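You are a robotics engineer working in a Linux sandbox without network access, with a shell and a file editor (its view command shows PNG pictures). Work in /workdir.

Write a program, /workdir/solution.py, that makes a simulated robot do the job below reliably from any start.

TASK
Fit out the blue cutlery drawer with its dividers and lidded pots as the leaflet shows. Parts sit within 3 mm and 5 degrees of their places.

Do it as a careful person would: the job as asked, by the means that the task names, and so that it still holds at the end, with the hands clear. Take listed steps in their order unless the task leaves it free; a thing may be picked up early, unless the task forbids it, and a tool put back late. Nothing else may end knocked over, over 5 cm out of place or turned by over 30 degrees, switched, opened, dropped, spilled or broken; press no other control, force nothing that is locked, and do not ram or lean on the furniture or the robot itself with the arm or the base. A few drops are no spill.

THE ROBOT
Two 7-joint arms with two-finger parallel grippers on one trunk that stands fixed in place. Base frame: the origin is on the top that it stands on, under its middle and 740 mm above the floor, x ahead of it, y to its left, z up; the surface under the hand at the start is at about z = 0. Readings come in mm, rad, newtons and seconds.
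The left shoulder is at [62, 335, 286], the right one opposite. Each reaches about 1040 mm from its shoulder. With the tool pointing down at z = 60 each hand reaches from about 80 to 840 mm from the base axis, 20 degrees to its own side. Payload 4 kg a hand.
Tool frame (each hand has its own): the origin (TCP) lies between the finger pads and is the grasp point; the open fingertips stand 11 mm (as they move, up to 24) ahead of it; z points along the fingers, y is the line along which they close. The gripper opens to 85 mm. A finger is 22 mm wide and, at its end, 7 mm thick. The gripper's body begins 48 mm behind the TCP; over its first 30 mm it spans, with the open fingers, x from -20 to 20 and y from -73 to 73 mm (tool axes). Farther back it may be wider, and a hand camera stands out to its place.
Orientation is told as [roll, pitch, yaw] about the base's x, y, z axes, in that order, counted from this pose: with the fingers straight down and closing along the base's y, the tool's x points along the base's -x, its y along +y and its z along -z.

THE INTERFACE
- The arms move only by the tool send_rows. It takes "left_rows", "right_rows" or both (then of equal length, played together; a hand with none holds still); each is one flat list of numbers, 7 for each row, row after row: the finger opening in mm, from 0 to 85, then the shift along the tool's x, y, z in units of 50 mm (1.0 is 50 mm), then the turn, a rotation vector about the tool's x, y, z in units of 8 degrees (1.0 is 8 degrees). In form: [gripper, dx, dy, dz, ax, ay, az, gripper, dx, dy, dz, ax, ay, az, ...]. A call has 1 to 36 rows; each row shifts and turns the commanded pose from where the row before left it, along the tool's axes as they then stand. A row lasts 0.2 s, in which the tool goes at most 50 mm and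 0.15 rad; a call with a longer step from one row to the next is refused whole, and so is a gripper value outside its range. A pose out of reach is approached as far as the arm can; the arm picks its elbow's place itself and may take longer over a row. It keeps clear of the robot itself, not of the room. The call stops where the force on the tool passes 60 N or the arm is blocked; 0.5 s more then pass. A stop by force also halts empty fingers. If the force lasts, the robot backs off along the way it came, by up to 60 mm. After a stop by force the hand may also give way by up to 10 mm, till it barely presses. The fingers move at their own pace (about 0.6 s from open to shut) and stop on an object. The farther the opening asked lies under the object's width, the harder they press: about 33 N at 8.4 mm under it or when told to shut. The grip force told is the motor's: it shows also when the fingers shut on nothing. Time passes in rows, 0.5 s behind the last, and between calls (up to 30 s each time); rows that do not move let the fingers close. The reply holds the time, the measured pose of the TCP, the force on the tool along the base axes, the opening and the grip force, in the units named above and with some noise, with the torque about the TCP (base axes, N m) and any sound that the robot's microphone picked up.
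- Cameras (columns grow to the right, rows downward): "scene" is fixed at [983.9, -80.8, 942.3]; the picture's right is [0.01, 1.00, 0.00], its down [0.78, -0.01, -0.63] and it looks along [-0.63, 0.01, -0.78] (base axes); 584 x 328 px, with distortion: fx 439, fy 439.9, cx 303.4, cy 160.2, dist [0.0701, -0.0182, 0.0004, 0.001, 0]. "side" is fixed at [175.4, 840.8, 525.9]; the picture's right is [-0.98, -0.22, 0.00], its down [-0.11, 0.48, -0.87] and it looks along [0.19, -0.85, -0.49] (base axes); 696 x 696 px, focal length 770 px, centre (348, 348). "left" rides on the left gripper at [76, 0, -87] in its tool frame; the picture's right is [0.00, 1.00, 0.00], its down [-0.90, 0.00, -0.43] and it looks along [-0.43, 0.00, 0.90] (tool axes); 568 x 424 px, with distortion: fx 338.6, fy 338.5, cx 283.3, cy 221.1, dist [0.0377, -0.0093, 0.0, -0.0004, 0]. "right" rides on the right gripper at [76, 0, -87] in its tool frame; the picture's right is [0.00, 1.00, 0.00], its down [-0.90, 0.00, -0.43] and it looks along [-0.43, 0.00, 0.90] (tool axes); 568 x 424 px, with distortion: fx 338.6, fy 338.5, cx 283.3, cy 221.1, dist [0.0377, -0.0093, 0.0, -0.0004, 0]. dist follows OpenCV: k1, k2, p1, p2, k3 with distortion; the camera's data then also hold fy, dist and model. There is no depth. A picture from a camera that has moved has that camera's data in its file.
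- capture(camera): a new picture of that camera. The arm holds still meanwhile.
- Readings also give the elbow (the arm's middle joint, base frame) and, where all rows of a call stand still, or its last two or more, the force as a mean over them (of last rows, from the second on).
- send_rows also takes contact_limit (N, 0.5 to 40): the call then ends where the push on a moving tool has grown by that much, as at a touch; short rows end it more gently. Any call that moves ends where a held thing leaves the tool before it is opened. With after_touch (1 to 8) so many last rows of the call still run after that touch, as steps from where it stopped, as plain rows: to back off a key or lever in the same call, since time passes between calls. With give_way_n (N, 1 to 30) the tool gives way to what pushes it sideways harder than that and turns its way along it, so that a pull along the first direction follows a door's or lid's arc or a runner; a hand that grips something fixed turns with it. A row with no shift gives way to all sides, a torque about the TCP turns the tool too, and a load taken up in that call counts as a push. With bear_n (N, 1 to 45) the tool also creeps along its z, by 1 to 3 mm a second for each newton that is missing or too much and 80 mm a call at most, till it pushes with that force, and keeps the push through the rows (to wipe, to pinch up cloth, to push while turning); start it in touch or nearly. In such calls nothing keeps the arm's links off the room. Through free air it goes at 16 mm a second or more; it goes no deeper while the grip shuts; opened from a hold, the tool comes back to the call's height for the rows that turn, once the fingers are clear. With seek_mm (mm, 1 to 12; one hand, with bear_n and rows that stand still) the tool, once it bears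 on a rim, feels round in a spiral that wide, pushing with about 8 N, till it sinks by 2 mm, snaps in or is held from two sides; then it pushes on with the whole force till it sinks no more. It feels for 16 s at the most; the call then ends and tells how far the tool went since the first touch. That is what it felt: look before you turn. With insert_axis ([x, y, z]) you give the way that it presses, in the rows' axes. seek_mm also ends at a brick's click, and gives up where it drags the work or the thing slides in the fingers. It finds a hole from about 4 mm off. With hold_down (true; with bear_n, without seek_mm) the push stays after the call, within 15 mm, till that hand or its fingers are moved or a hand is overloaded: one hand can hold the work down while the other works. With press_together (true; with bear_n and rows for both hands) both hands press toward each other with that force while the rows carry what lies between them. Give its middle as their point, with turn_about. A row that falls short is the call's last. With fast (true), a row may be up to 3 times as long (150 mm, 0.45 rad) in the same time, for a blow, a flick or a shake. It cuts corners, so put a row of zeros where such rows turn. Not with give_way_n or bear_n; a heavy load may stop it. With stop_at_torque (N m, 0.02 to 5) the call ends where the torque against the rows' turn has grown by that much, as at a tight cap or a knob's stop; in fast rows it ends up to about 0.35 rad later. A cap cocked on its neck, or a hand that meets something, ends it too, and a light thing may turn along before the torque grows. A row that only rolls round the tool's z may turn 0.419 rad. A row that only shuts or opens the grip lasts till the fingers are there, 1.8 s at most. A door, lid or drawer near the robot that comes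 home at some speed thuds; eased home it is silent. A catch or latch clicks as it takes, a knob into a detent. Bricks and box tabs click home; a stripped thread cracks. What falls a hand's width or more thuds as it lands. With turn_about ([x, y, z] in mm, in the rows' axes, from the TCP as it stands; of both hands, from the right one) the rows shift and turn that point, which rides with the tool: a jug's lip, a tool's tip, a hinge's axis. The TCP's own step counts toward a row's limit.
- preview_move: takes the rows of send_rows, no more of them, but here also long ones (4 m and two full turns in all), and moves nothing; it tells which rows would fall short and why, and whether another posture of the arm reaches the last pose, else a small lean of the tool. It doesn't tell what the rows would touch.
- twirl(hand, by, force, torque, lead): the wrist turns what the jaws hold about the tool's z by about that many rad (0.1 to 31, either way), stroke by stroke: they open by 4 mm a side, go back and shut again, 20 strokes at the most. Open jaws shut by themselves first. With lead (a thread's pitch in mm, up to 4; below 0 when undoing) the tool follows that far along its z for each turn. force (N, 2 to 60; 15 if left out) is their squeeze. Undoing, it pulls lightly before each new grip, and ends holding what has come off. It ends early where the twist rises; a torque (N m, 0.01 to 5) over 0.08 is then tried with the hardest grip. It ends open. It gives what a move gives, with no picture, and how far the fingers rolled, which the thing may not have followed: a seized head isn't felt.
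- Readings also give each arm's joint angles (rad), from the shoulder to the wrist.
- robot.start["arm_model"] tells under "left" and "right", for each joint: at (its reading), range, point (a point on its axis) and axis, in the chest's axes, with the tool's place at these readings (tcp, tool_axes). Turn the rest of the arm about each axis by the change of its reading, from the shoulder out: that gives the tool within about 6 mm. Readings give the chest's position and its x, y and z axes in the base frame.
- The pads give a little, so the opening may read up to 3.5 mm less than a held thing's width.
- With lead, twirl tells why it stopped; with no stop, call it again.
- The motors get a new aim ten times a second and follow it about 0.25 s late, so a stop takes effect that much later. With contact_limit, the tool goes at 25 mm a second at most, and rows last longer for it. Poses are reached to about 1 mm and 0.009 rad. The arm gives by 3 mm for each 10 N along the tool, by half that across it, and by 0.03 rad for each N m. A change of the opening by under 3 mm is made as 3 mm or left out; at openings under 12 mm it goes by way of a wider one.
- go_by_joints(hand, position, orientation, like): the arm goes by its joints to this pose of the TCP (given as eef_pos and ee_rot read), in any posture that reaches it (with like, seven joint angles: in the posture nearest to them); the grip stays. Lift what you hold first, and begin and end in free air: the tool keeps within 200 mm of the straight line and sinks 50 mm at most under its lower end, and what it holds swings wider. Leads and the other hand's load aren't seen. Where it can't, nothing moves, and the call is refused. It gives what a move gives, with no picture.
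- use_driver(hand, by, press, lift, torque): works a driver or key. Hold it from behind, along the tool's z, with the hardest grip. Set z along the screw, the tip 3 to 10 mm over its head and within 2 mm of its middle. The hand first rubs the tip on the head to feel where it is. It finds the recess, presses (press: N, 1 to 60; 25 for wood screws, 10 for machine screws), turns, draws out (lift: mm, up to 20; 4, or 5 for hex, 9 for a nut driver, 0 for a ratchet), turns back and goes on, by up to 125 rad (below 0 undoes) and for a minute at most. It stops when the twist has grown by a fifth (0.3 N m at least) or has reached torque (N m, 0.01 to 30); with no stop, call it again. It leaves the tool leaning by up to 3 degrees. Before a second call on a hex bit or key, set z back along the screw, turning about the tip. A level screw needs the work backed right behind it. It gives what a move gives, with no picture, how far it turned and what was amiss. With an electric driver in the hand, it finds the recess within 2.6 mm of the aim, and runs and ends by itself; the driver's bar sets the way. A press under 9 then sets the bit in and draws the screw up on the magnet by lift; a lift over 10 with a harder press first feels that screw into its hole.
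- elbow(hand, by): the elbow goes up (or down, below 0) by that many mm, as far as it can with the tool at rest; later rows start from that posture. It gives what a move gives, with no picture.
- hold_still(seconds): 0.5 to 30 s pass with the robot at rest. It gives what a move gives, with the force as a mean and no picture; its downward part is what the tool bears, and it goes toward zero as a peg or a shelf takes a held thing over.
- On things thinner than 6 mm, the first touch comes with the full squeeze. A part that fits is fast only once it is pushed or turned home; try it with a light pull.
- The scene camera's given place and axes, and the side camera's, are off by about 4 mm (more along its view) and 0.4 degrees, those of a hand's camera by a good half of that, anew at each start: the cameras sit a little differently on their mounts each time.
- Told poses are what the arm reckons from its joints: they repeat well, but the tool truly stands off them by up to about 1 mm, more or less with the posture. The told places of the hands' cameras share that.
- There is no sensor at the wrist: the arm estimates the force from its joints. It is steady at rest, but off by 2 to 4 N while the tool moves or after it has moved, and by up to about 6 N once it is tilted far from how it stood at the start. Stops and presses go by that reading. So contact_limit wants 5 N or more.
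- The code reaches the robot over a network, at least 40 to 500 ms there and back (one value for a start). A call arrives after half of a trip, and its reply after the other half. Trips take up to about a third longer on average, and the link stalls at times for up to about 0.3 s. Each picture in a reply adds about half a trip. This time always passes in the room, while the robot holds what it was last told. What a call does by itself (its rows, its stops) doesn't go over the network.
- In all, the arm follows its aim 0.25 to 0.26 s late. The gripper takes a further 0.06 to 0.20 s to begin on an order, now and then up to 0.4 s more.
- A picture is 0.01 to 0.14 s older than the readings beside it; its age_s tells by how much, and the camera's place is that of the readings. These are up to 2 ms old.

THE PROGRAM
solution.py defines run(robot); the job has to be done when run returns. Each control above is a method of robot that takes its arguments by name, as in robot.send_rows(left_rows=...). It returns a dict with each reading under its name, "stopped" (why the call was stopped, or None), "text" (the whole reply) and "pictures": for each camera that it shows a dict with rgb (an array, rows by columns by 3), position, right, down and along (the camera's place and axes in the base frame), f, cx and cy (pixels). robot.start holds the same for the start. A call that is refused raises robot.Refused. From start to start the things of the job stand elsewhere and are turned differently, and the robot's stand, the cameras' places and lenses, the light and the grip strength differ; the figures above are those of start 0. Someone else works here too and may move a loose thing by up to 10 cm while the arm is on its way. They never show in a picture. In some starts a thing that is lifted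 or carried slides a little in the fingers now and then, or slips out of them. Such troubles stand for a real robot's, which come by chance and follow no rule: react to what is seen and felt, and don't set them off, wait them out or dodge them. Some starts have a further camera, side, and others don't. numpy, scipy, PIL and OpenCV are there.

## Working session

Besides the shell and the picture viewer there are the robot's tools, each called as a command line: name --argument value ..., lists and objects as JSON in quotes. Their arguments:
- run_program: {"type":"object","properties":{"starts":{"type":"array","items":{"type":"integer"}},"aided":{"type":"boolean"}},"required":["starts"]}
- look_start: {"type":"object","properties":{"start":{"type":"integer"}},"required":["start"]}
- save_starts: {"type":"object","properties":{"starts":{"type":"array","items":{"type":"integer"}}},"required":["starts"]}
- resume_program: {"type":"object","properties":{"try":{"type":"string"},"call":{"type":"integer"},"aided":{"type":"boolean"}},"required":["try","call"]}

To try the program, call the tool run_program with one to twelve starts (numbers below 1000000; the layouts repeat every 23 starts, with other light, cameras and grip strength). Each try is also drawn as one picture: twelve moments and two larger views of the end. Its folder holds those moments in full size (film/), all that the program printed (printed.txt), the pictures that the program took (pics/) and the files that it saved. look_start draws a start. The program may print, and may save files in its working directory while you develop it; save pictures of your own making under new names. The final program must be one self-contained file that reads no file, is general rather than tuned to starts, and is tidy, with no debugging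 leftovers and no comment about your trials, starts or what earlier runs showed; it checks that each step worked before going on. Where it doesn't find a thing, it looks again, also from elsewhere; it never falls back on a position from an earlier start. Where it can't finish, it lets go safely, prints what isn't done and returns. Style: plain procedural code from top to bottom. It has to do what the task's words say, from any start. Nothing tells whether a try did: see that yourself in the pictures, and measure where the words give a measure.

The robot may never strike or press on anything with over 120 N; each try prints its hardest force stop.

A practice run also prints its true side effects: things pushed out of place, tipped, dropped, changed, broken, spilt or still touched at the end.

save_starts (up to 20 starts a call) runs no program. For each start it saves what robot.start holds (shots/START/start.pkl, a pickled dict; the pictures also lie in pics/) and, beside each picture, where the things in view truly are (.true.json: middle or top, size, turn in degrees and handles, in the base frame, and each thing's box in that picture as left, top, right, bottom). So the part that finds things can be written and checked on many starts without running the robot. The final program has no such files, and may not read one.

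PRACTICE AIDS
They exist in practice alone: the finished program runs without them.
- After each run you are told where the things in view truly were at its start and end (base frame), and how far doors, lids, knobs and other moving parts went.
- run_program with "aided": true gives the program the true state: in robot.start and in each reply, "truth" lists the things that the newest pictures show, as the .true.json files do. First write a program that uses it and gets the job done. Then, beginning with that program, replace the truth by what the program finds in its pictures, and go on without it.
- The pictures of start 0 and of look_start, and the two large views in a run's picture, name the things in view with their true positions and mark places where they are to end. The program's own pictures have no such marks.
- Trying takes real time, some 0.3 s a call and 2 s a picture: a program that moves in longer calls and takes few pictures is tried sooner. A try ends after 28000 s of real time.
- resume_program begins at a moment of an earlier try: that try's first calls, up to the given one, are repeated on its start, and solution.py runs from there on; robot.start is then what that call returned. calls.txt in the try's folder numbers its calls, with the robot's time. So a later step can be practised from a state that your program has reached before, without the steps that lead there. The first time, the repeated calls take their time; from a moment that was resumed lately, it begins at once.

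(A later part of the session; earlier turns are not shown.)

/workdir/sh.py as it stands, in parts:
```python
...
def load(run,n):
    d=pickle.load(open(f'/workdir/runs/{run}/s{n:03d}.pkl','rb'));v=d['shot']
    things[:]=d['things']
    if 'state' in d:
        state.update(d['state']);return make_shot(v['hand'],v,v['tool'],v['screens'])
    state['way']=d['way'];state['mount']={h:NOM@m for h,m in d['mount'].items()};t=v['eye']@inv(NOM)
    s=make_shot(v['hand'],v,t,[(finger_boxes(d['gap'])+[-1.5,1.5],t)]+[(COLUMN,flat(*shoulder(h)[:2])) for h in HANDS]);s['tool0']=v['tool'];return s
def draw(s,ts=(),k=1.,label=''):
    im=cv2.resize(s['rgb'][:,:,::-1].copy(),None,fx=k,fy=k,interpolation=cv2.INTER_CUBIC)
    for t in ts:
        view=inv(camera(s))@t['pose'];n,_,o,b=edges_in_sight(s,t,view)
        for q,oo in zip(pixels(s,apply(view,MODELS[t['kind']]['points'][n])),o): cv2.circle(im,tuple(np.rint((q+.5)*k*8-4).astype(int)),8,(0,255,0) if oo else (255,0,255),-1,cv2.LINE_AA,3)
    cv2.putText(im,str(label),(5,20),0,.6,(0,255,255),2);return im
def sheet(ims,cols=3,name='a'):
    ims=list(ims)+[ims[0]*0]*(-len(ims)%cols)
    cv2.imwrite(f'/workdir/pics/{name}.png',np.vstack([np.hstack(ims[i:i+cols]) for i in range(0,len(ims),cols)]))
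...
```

View /workdir/runs/020_start8/film.png

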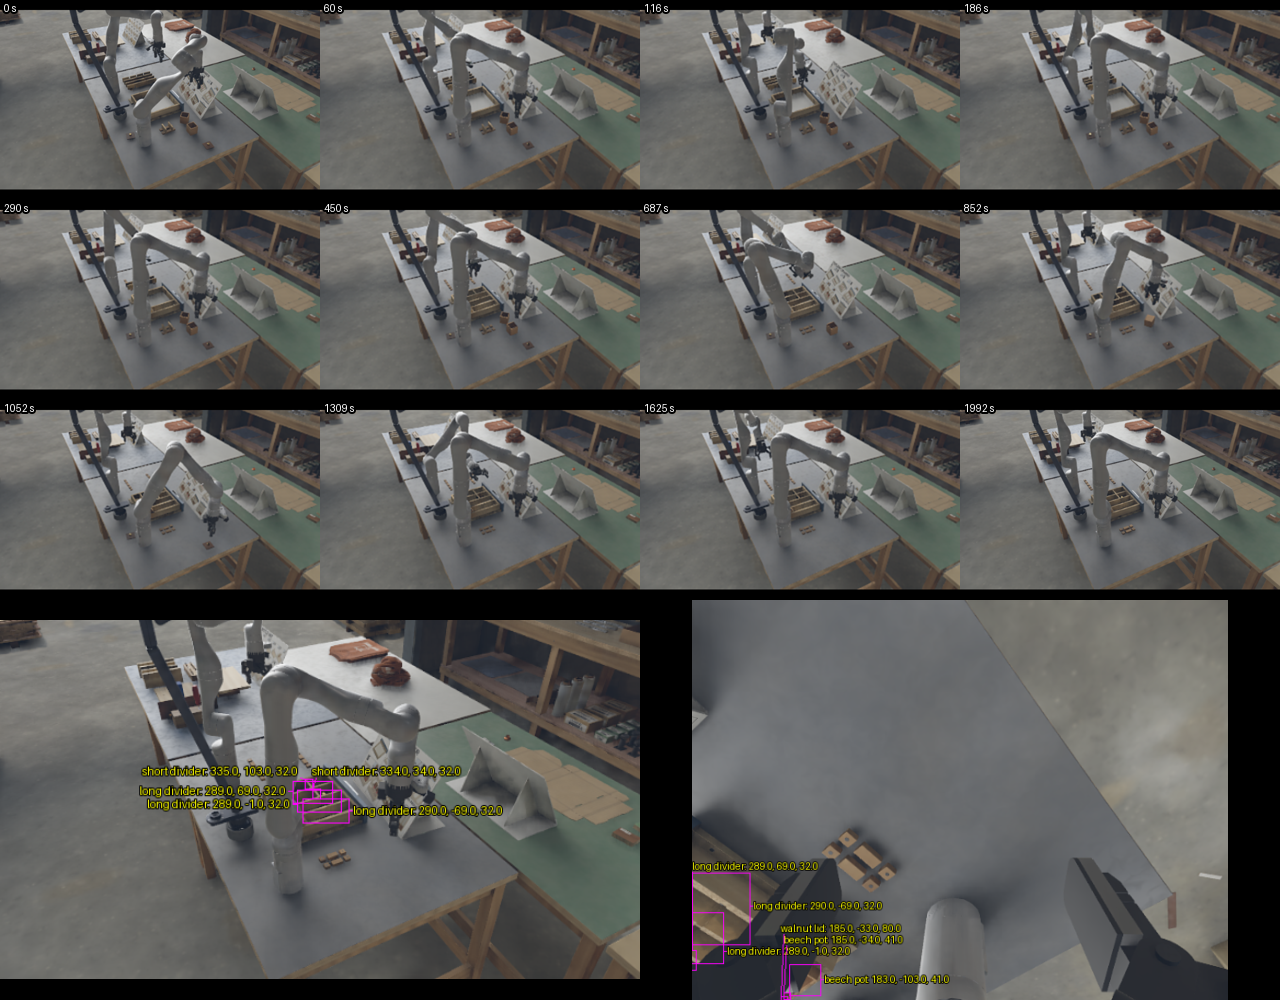

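```bash
cd /workdir; awk '/==== take lid/{p=1} p' runs/020_start8/log.txt | head -52 | cut -c1-200; ls runs/020_start8/s6[6-9]*.pkl runs/020_start8/s7[01]*.pkl| tr '\n' ' '; ls runs/021_start3/s8[4-9]*.pkl | tr '\n' ' '
```

```text
==== take lid [38.98 -134.75 23.46 | 1273.7 -2398.6 -786.8] left tool [  38.65 -134.31   34.12] z [-0.66  0.43 -0.62] width 57 call 667
668 1225.9 r send 3  [120.4, -135.6, 220.5] [0.003, 0.454, 0.002] F [0.0, -1.3, -0.8] 85.3  
669 1234.1 r go_b 0  [310.1, -550.1, 329.6] [-0.004, -0.002, 2.443] F [0.8, 0.8, -1.3] 85.3  
670 1242.1 l go_b 0  [39.5, -133.1, 219.7] [-0.023, 0.904, -0.604] F [0.9, -1.3, 0.3] 79.3  
671 1243.6 l send 4  [39.7, -132.1, 133.9] [-0.021, 0.906, -0.604] F [-0.3, -1.4, -0.1] 79.3  
672 1244.5 l send 1  [39.8, -132.3, 134.5] [-0.021, 0.904, -0.604] F [-0.2, -1.8, 0.0] 79.3  
673 look left
  ## confirm 0.73 [-0.40 1.20 -0.92 | -35.6 11.9 17.4]
674 1246.3 l send 4  [39.4, -133.5, 95.3] [-0.023, 0.904, -0.604] F [0.7, -1.8, 1.0] 79.3  
675 1247.5 l go_b 0  [39.0, -132.9, 85.7] [-0.059, 0.941, -0.639] F [0.5, -1.8, -1.1] 79.3  
676 1248.5 l go_b 0  [39.8, -133.1, 85.7] [-0.068, 0.939, -0.651] F [-0.9, -1.6, -0.9] 79.3  
677 1252.7 l send 17 {'contact_limit': 10} [39.3, -133.0, 34.3] [-0.068, 0.939, -0.651] F [1.1, -1.9, 0.5] 79.3  
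678 look left
  ## confirm 0.65 [-0.44 -1.10 1.61 | 13.3 10.7 -11.8]
679 1253.9 l send 1  [39.2, -133.1, 33.6] [-0.068, 0.939, -0.651] F [1.5, -1.9, 1.3] 79.3  
680 1255.7 l send 1  [38.5, -133.3, 33.6] [-0.068, 0.939, -0.651] F [0.6, -2.2, 0.2] 57.2  
681 1257.7 l send 6  [39.9, -131.0, 94.0] [-0.068, 0.939, -0.651] F [-0.2, -1.7, -2.9] 57.2  
682 1260.2 l send 8  [40.2, -130.9, 280.4] [-0.068, 0.939, -0.651] F [-0.2, -1.0, -1.4] 57.2  
682 go_by_joints EXC Refused('it found no way there; nothing moved')
683 1265.1 l go_b 0  [175.8, -95.2, 299.5] [1.377, 0.178, 1.943] F [1.5, -0.9, 1.2] 57.2  
684 1269.9 l go_b 0  [369.9, 21.3, 273.6] [-0.016, -1.426, -1.552] F [1.7, -1.8, -0.3] 56.7  
685 1271.4 r send 1  [310.1, -550.0, 329.7] [-0.004, -0.002, 2.445] F [0.8, 0.9, -1.1] 38.5  
686 1275.9 r go_b 0  [370.4, -150.3, 303.2] [-1.438, -0.002, -3.142] F [1.4, -1.0, -1.7] 38.5  
687 1277.1 r send 2  [369.9, -110.8, 298.7] [-1.438, 0.0, -3.14] F [1.6, 0.1, -1.6] 38.5  
688 look right
  ## confirm 0.53 [0.37 2.53 -6.05 | 12.6 24.2 9.2]
689 1279.0 r send 4  [368.5, -74.9, 290.5] [-1.438, -0.002, -3.14] F [1.5, 1.7, -0.3] 38.5  
690 1280.0 r go_b 0  [369.0, -65.5, 290.6] [-1.433, 0.007, 3.124] F [1.2, 0.0, -2.3] 38.5  
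691 1281.0 r go_b 0  [368.8, -65.9, 289.5] [-1.422, 0.01, 3.124] F [0.5, 0.4, -1.4] 38.5  
692 1281.9 r go_b 0  [368.9, -66.0, 289.4] [-1.429, 0.016, 3.124] F [1.2, 0.8, -0.9] 38.5  
693 1282.8 r go_b 0  [369.3, -64.7, 290.5] [-1.433, 0.007, 3.116] F [1.4, -0.7, -1.8] 38.5  
694 1287.0 r send 17 {'contact_limit': 10} [368.7, -16.9, 283.3] [-1.433, 0.007, 3.116] F [1.3, -2.1, -3.5] 38.5  
695 look right
!!!! TROUBLE the lid is not where it was call 695
  ## confirm 0.02 [-0.98 1.07 1.61 | 3.1 -2.7 -0.8]
696 1292.8 r go_b 0  [309.6, -549.9, 330.0] [0.002, -0.003, 2.445] F [1.4, 0.8, -0.9] 38.5  
!!!! TROUBLE a pose is out of reach call 696
697 1300.7 l send 36 {'contact_limit': 8} [370.3, 22.1, 168.0] [-0.01, -1.428, -1.557] F [3.5, -1.6, 1.3] 56.7  
698 1304.2 l send 36 {'contact_limit': 8} [369.5, 21.5, 136.9] [0.003, -1.41, -1.573] F [3.4, -1.3, 1.2] 56.7 STOP stopped in row 14 (left hand): the force on the tool changed by as much as was asked;
699 1305.5 l send 1  [369.7, 22.1, 137.9] [0.005, -1.419, -1.573] F [1.9, -2.1, 2.2] 77.2  
==== locate lid [369.7  22.1  25. ] call 699
700 1307.4 l send 1  [369.8, 22.1, 137.8] [0.003, -1.415, -1.571] F [2.9, -1.7, -0.2] 85.3  
701 1308.9 l send 4  [369.7, 23.4, 219.3] [-0.023, -1.421, -1.543] F [3.3, 0.2, -1.9] 85.3  
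702 1314.2 l go_b 0  [428.9, -10.7, 316.8] [0.0, -0.173, 2.616] F [0.6, -0.8, -0.8] 85.3  
703 1315.1 l send 1  [428.9, -10.6, 316.9] [0.0, -0.173, 2.616] F [0.8, -0.8, -0.8] 85.3  
704 look left
705 1320.2 l go_b 0  [370.2, 78.6, 319.6] [0.004, 0.246, 1.574] F [1.8, -1.3, -0.3] 85.3  
706 1321.1 l send 1  [370.3, 78.5, 319.5] [0.004, 0.244, 1.574] F [1.8, -1.4, -0.3] 85.3  
707 look left
708 1325.0 l go_b 0  [301.9, 21.0, 316.6] [0.002, -0.176, 0.0] F [1.7, 0.8, -1.3] 85.3  
709 1325.9 l send 1  [302.0, 21.1, 316.4] [0.002, -0.176, 0.002] F [1.4, 0.6, -1.1] 85.3  
710 look left
runs/020_start8/s662.pkl runs/020_start8/s667.pkl runs/020_start8/s673.pkl runs/020_start8/s678.pkl runs/020_start8/s688.pkl runs/020_start8/s695.pkl runs/020_start8/s704.pkl runs/020_start8/s707.pkl runs/020_start8/s710.pkl runs/020_start8/s713.pkl runs/020_start8/s719.pkl runs/021_start3/s853.pkl runs/021_start3/s856.pkl runs/021_start3/s859.pkl runs/021_start3/s862.pkl runs/021_start3/s868.pkl runs/021_start3/s873.pkl runs/021_start3/s878.pkl runs/021_start3/s883.pkl runs/021_start3/s889.pkl runs/021_start3/s895.pkl runs/021_start3/s898.pkl 
```

```bash
cd /workdir; cat > t28.py <<'E'
from sh import *
ims=[]
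for run,ns in (('020_start8',(673,678,688,695,704,707)),('021_start3',(856,873,889))):
    for n in ns:
        s=load(run,n);ims.append(draw(s,[t for t in things if t['kind']=='lid'],1,n))
sheet(ims,3)
E
python t28.py
```

```text
(no output)
```

View /workdir/pics/a.png

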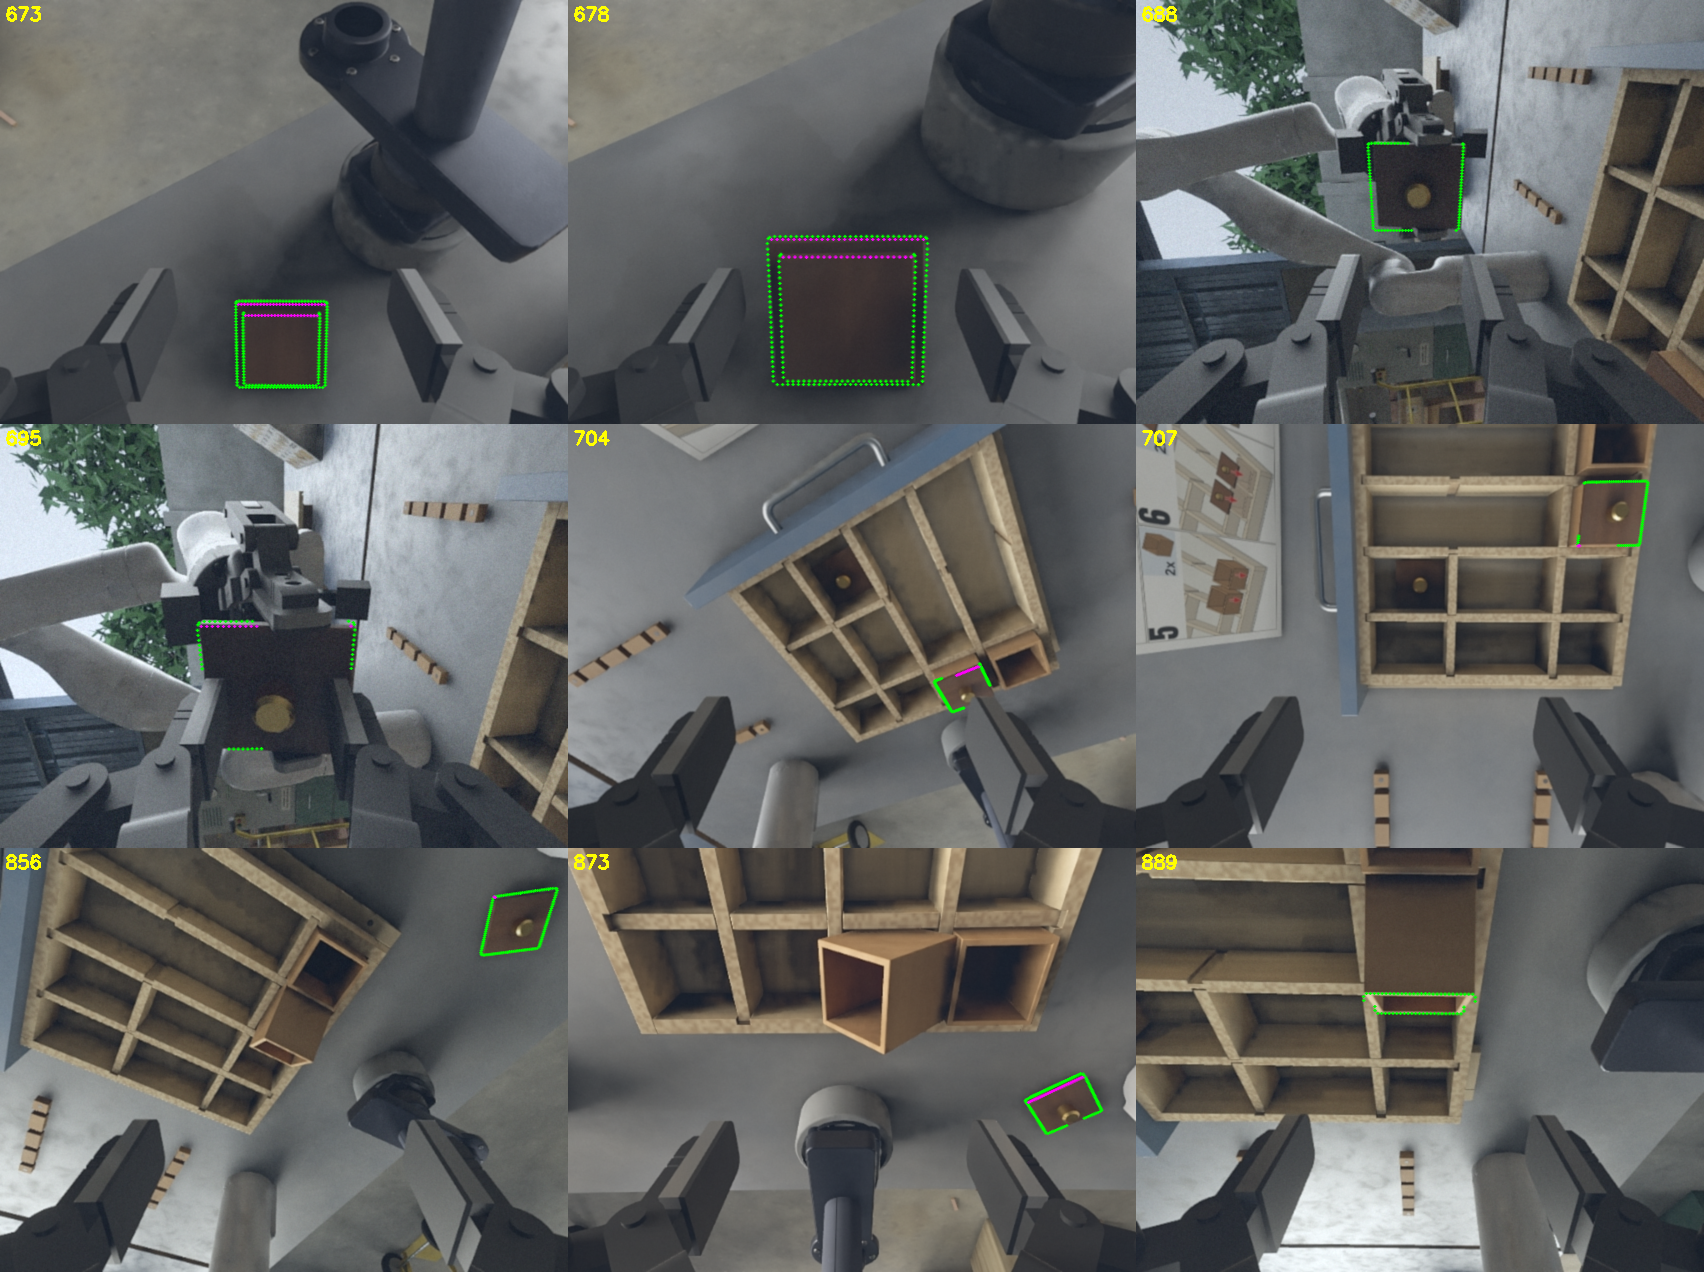

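```bash
cd /workdir; cat > t29.py <<'E'
from sh import *
def px(s,x,y,r=3): return s['rgb'][y-r:y+r+1,x-r:x+r+1].reshape(-1,3).mean(0).round(0)
for run,n,pts in (('020_start8',707,dict(lid=(268,165),lid2=(300,150),lid3=(300,175),floor=(370,165),floor2=(280,220),floor3=(470,165),table=(330,350),pot=(485,15),finger=(130,370))),
  ('020_start8',704,dict(lid=(262,150),lid2=(285,170),floor=(215,185),table=(100,130),pot=(450,245),finger=(130,370))),
  ('020_start8',695,dict(lid=(275,235),table=(430,200),finger=(130,380))),('020_start8',678,dict(lid=(280,330),table=(200,200),finger=(130,340))),
  ('021_start3',873,dict(pot=(490,140),pot2=(285,150),floor=(130,140),table=(130,250),finger=(130,370))),('021_start3',889,dict(pot=(285,80),floor=(285,190),floor2=(130,100),table=(220,350),finger=(130,370)))):
    s=load(run,n);print(n,'black',np.percentile(s['rgb'],.2,axis=(0,1)),'mean',s['rgb'].mean((0,1)),{k:px(s,*p).astype(int).tolist() for k,p in pts.items()})
for run in ('013_start0','013_start1','013_start5','013_start12','017_start9','020_start8'):
    fs=sorted(glob.glob(f'runs/{run}/s*.pkl'))[::7][:9];print(run)
    for f in fs:
        s=pickle.load(open(f,'rb'))['shot'];rgb=cv2.GaussianBlur(s['rgb'].astype(np.float32),(0,0),1.5)
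        t=(rgb[..., :2] - rgb[..., 2:]) / (rgb.sum(2, keepdims=True) + 30)
        print('  ',s['hand'][0],'black',np.percentile(rgb,.2,axis=(0,1)).round(0),'mean',rgb.mean().round(0),'p35',(np.percentile(t,35,axis=(0,1))*100).round(1),'finger',px(s,60,410))
E
python t29.py
```

```text
707 black [27. 31. 39.] mean [103.75 102.48  99.46] {'lid': [36, 36, 42], 'lid2': [51, 44, 45], 'lid3': [34, 35, 42], 'floor': [84, 77, 66], 'floor2': [53, 52, 52], 'floor3': [60, 54, 50], 'table': [123, 127, 129], 'pot': [30, 33, 42], 'finger': [52, 55, 59]}
704 black [30. 32. 38.] mean [100.77 100.31  98.69] {'lid': [35, 34, 41], 'lid2': [38, 36, 40], 'floor': [54, 51, 48], 'table': [127, 130, 132], 'pot': [60, 46, 44], 'finger': [41, 43, 48]}
695 black [26.   32.66 41.  ] mean [105.07 111.13 114.15] {'lid': [39, 40, 49], 'table': [147, 155, 161], 'finger': [80, 85, 92]}
678 black [27. 34. 43.] mean [81.99 83.55 85.7 ] {'lid': [58, 49, 49], 'table': [80, 82, 84], 'finger': [60, 63, 67]}
873 black [26. 32. 40.] mean [97.22 92.24 86.67] {'pot': [81, 82, 83], 'pot2': [59, 42, 44], 'floor': [55, 54, 54], 'table': [105, 106, 105], 'finger': [51, 51, 54]}
889 black [25. 32. 40.] mean [101.51 100.16  96.05] {'pot': [77, 64, 54], 'floor': [61, 53, 49], 'floor2': [60, 57, 54], 'table': [217, 223, 223], 'finger': [64, 68, 71]}
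013_start0
   l black [28. 33. 39.] mean 87.0 p35 [-2.9 -0.9] finger [44. 48. 52.]
   l black [30. 35. 42.] mean 98.0 p35 [-2.7 -0.7] finger [44. 49. 53.]
   r black [47. 50. 56.] mean 132.0 p35 [2.3 1.5] finger [54. 56. 60.]
   l black [22. 28. 35.] mean 76.0 p35 [-3.2 -1.1] finger [36. 41. 46.]
   l black [27. 33. 42.] mean 90.0 p35 [-3.2 -1.1] finger [43. 49. 55.]
   l black [26. 32. 40.] mean 89.0 p35 [-3.1 -1.1] finger [43. 48. 53.]
   l black [27. 33. 42.] mean 95.0 p35 [-3. -1.] finger [43. 48. 53.]
   l black [24. 30. 37.] mean 77.0 p35 [-3.2 -1. ] finger [34. 39. 44.]
   r black [35. 40. 48.] mean 94.0 p35 [-0.2 -0.1] finger [50. 51. 55.]
013_start1
   l black [29. 35. 45.] mean 93.0 p35 [-3.6 -1.8] finger [63. 69. 74.]
   l black [27. 33. 42.] mean 91.0 p35 [-3.5 -1.6] finger [55. 59. 65.]
   r black [30. 35. 45.] mean 107.0 p35 [0.2 0. ] finger [38. 41. 50.]
   l black [24. 30. 40.] mean 82.0 p35 [-3.7 -1.9] finger [52. 57. 63.]
   l black [24. 31. 41.] mean 81.0 p35 [-4.3 -2.4] finger [54. 58. 64.]
   l black [27. 34. 44.] mean 87.0 p35 [-3.7 -1.8] finger [53. 58. 65.]
   l black [26. 33. 43.] mean 92.0 p35 [-3.7 -1.7] finger [54. 58. 65.]
   l black [23. 30. 39.] mean 75.0 p35 [-4. -2.] finger [37. 41. 48.]
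   r black [30. 34. 43.] mean 81.0 p35 [-1.5 -1. ] finger [43. 44. 49.]
013_start5
   l black [30. 32. 37.] mean 88.0 p35 [0.7 0. ] finger [66. 64. 65.]
   l black [35. 37. 43.] mean 101.0 p35 [1.2 0.4] finger [70. 69. 70.]
   r black [34. 39. 48.] mean 117.0 p35 [0.5 0.4] finger [45. 47. 53.]
   l black [25. 29. 38.] mean 88.0 p35 [0.9 0.1] finger [59. 58. 59.]
   l black [26. 30. 37.] mean 83.0 p35 [ 0.7 -0.1] finger [59. 57. 59.]
   l black [35. 39. 46.] mean 99.0 p35 [0.9 0. ] finger [68. 67. 69.]
   l black [35. 39. 46.] mean 100.0 p35 [ 0.2 -0.2] finger [68. 66. 68.]
   r black [30. 34. 42.] mean 81.0 p35 [-1.5 -0.9] finger [43. 44. 48.]
   l black [29. 30. 38.] mean 80.0 p35 [ 0.4 -0.2] finger [44. 44. 47.]
013_start12
   l black [34. 36. 45.] mean 103.0 p35 [-2.4 -1. ] finger [86. 90. 93.]
   l black [32. 36. 42.] mean 94.0 p35 [-2.1 -0.8] finger [74. 77. 81.]
   r black [32. 36. 43.] mean 107.0 p35 [-0.1 -0. ] finger [40. 41. 48.]
   l black [27. 33. 42.] mean 95.0 p35 [-2.5 -1.2] finger [44. 49. 56.]
   l black [25. 30. 38.] mean 84.0 p35 [-2.7 -1.4] finger [38. 42. 49.]
   l black [27. 32. 39.] mean 85.0 p35 [-3.1 -1.5] finger [40. 45. 52.]
   l black [28. 33. 40.] mean 87.0 p35 [-2.8 -1.3] finger [40. 44. 50.]
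   l black [32. 34. 40.] mean 82.0 p35 [-2.5 -1.3] finger [86. 89. 92.]
   l black [26. 29. 37.] mean 82.0 p35 [-2.8 -1.3] finger [71. 75. 77.]
017_start9
   r black [32. 36. 45.] mean 100.0 p35 [-2.6 -1.4] finger [80. 84. 90.]
   r black [41. 46. 55.] mean 113.0 p35 [-2.5 -1.4] finger [78. 82. 88.]
   r black [38. 43. 49.] mean 104.0 p35 [-2.6 -1.5] finger [44. 48. 55.]
   l black [25. 31. 41.] mean 88.0 p35 [-1.5 -1.2] finger [49. 51. 57.]
   r black [38. 44. 54.] mean 139.0 p35 [-2.8 -1.6] finger [108. 112. 119.]
   l black [26. 30. 39.] mean 99.0 p35 [-1.4 -1.2] finger [50. 52. 56.]
   r black [32. 36. 44.] mean 108.0 p35 [-2.2 -1.3] finger [88. 91. 95.]
   r black [37. 39. 48.] mean 121.0 p35 [-2.4 -1.4] finger [150. 155. 161.]
   r black [38. 42. 53.] mean 126.0 p35 [-2.6 -1.4] finger [110. 114. 120.]
020_start8
   r black [26. 33. 42.] mean 93.0 p35 [-3.7 -1.8] finger [ 96. 101. 106.]
   r black [25. 33. 45.] mean 87.0 p35 [-3.9 -2. ] finger [52. 58. 65.]
   l black [36. 39. 46.] mean 118.0 p35 [-1.3 -0.6] finger [46. 49. 55.]
   r black [28. 33. 42.] mean 100.0 p35 [-3.5 -1.7] finger [ 90.  95. 100.]
   l black [31. 34. 41.] mean 100.0 p35 [-1.  -0.5] finger [43. 46. 51.]
   r black [27. 33. 42.] mean 86.0 p35 [-3.1 -1.5] finger [75. 80. 86.]
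   l black [36. 41. 47.] mean 115.0 p35 [-1.6 -0.7] finger [45. 48. 52.]
   r black [34. 41. 49.] mean 102.0 p35 [-3.5 -1.7] finger [72. 77. 82.]
   r black [25. 30. 40.] mean 92.0 p35 [-3.4 -1.7] finger [76. 80. 87.]
```

```bash
cd /workdir; cat > t30.py <<'E'
from sh import *
C=[('020_start8',707),('020_start8',704),('020_start8',695),('021_start3',873),('017_start9',677),('017_start9',687),('017_start9',692),('013_start0',391),('013_start0',394),('013_start1',79),('013_start5',76),('016_start3',853)]
def new(s):
    rgb=s['rgb'].astype(np.float32);rgb*=100/max(rgb.mean(),20)
    soft=cv2.GaussianBlur(rgb,(0,0),1.5)
    lit=np.maximum(soft-np.percentile(soft,.1,axis=(0,1)),0)
    r,g,b=np.moveaxis(lit/(lit.sum(2,keepdims=True)+25),2,0)
    curve=r-2*g+b;curve-=np.median(curve)
    red=r-g;red-=np.percentile(red,35)
    return np.clip(curve/.02-.5,0,1)*np.clip(red/.025-.6,0,1)
ims=[]
import os
for run,n in C:
    while not os.path.exists(f'runs/{run}/s{n:03d}.pkl'): n+=1
    s=load(run,n)
    ims.append(cv2.resize(np.hstack([draw(s,(),1,n),np.uint8(np.dstack([s['walnut']]*3)*255),np.uint8(np.dstack([new(s)]*3)*255)]),None,fx=.55,fy=.55,interpolation=cv2.INTER_AREA))
sheet(ims,2)
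E
python t30.py
```

```text
(no output)
```

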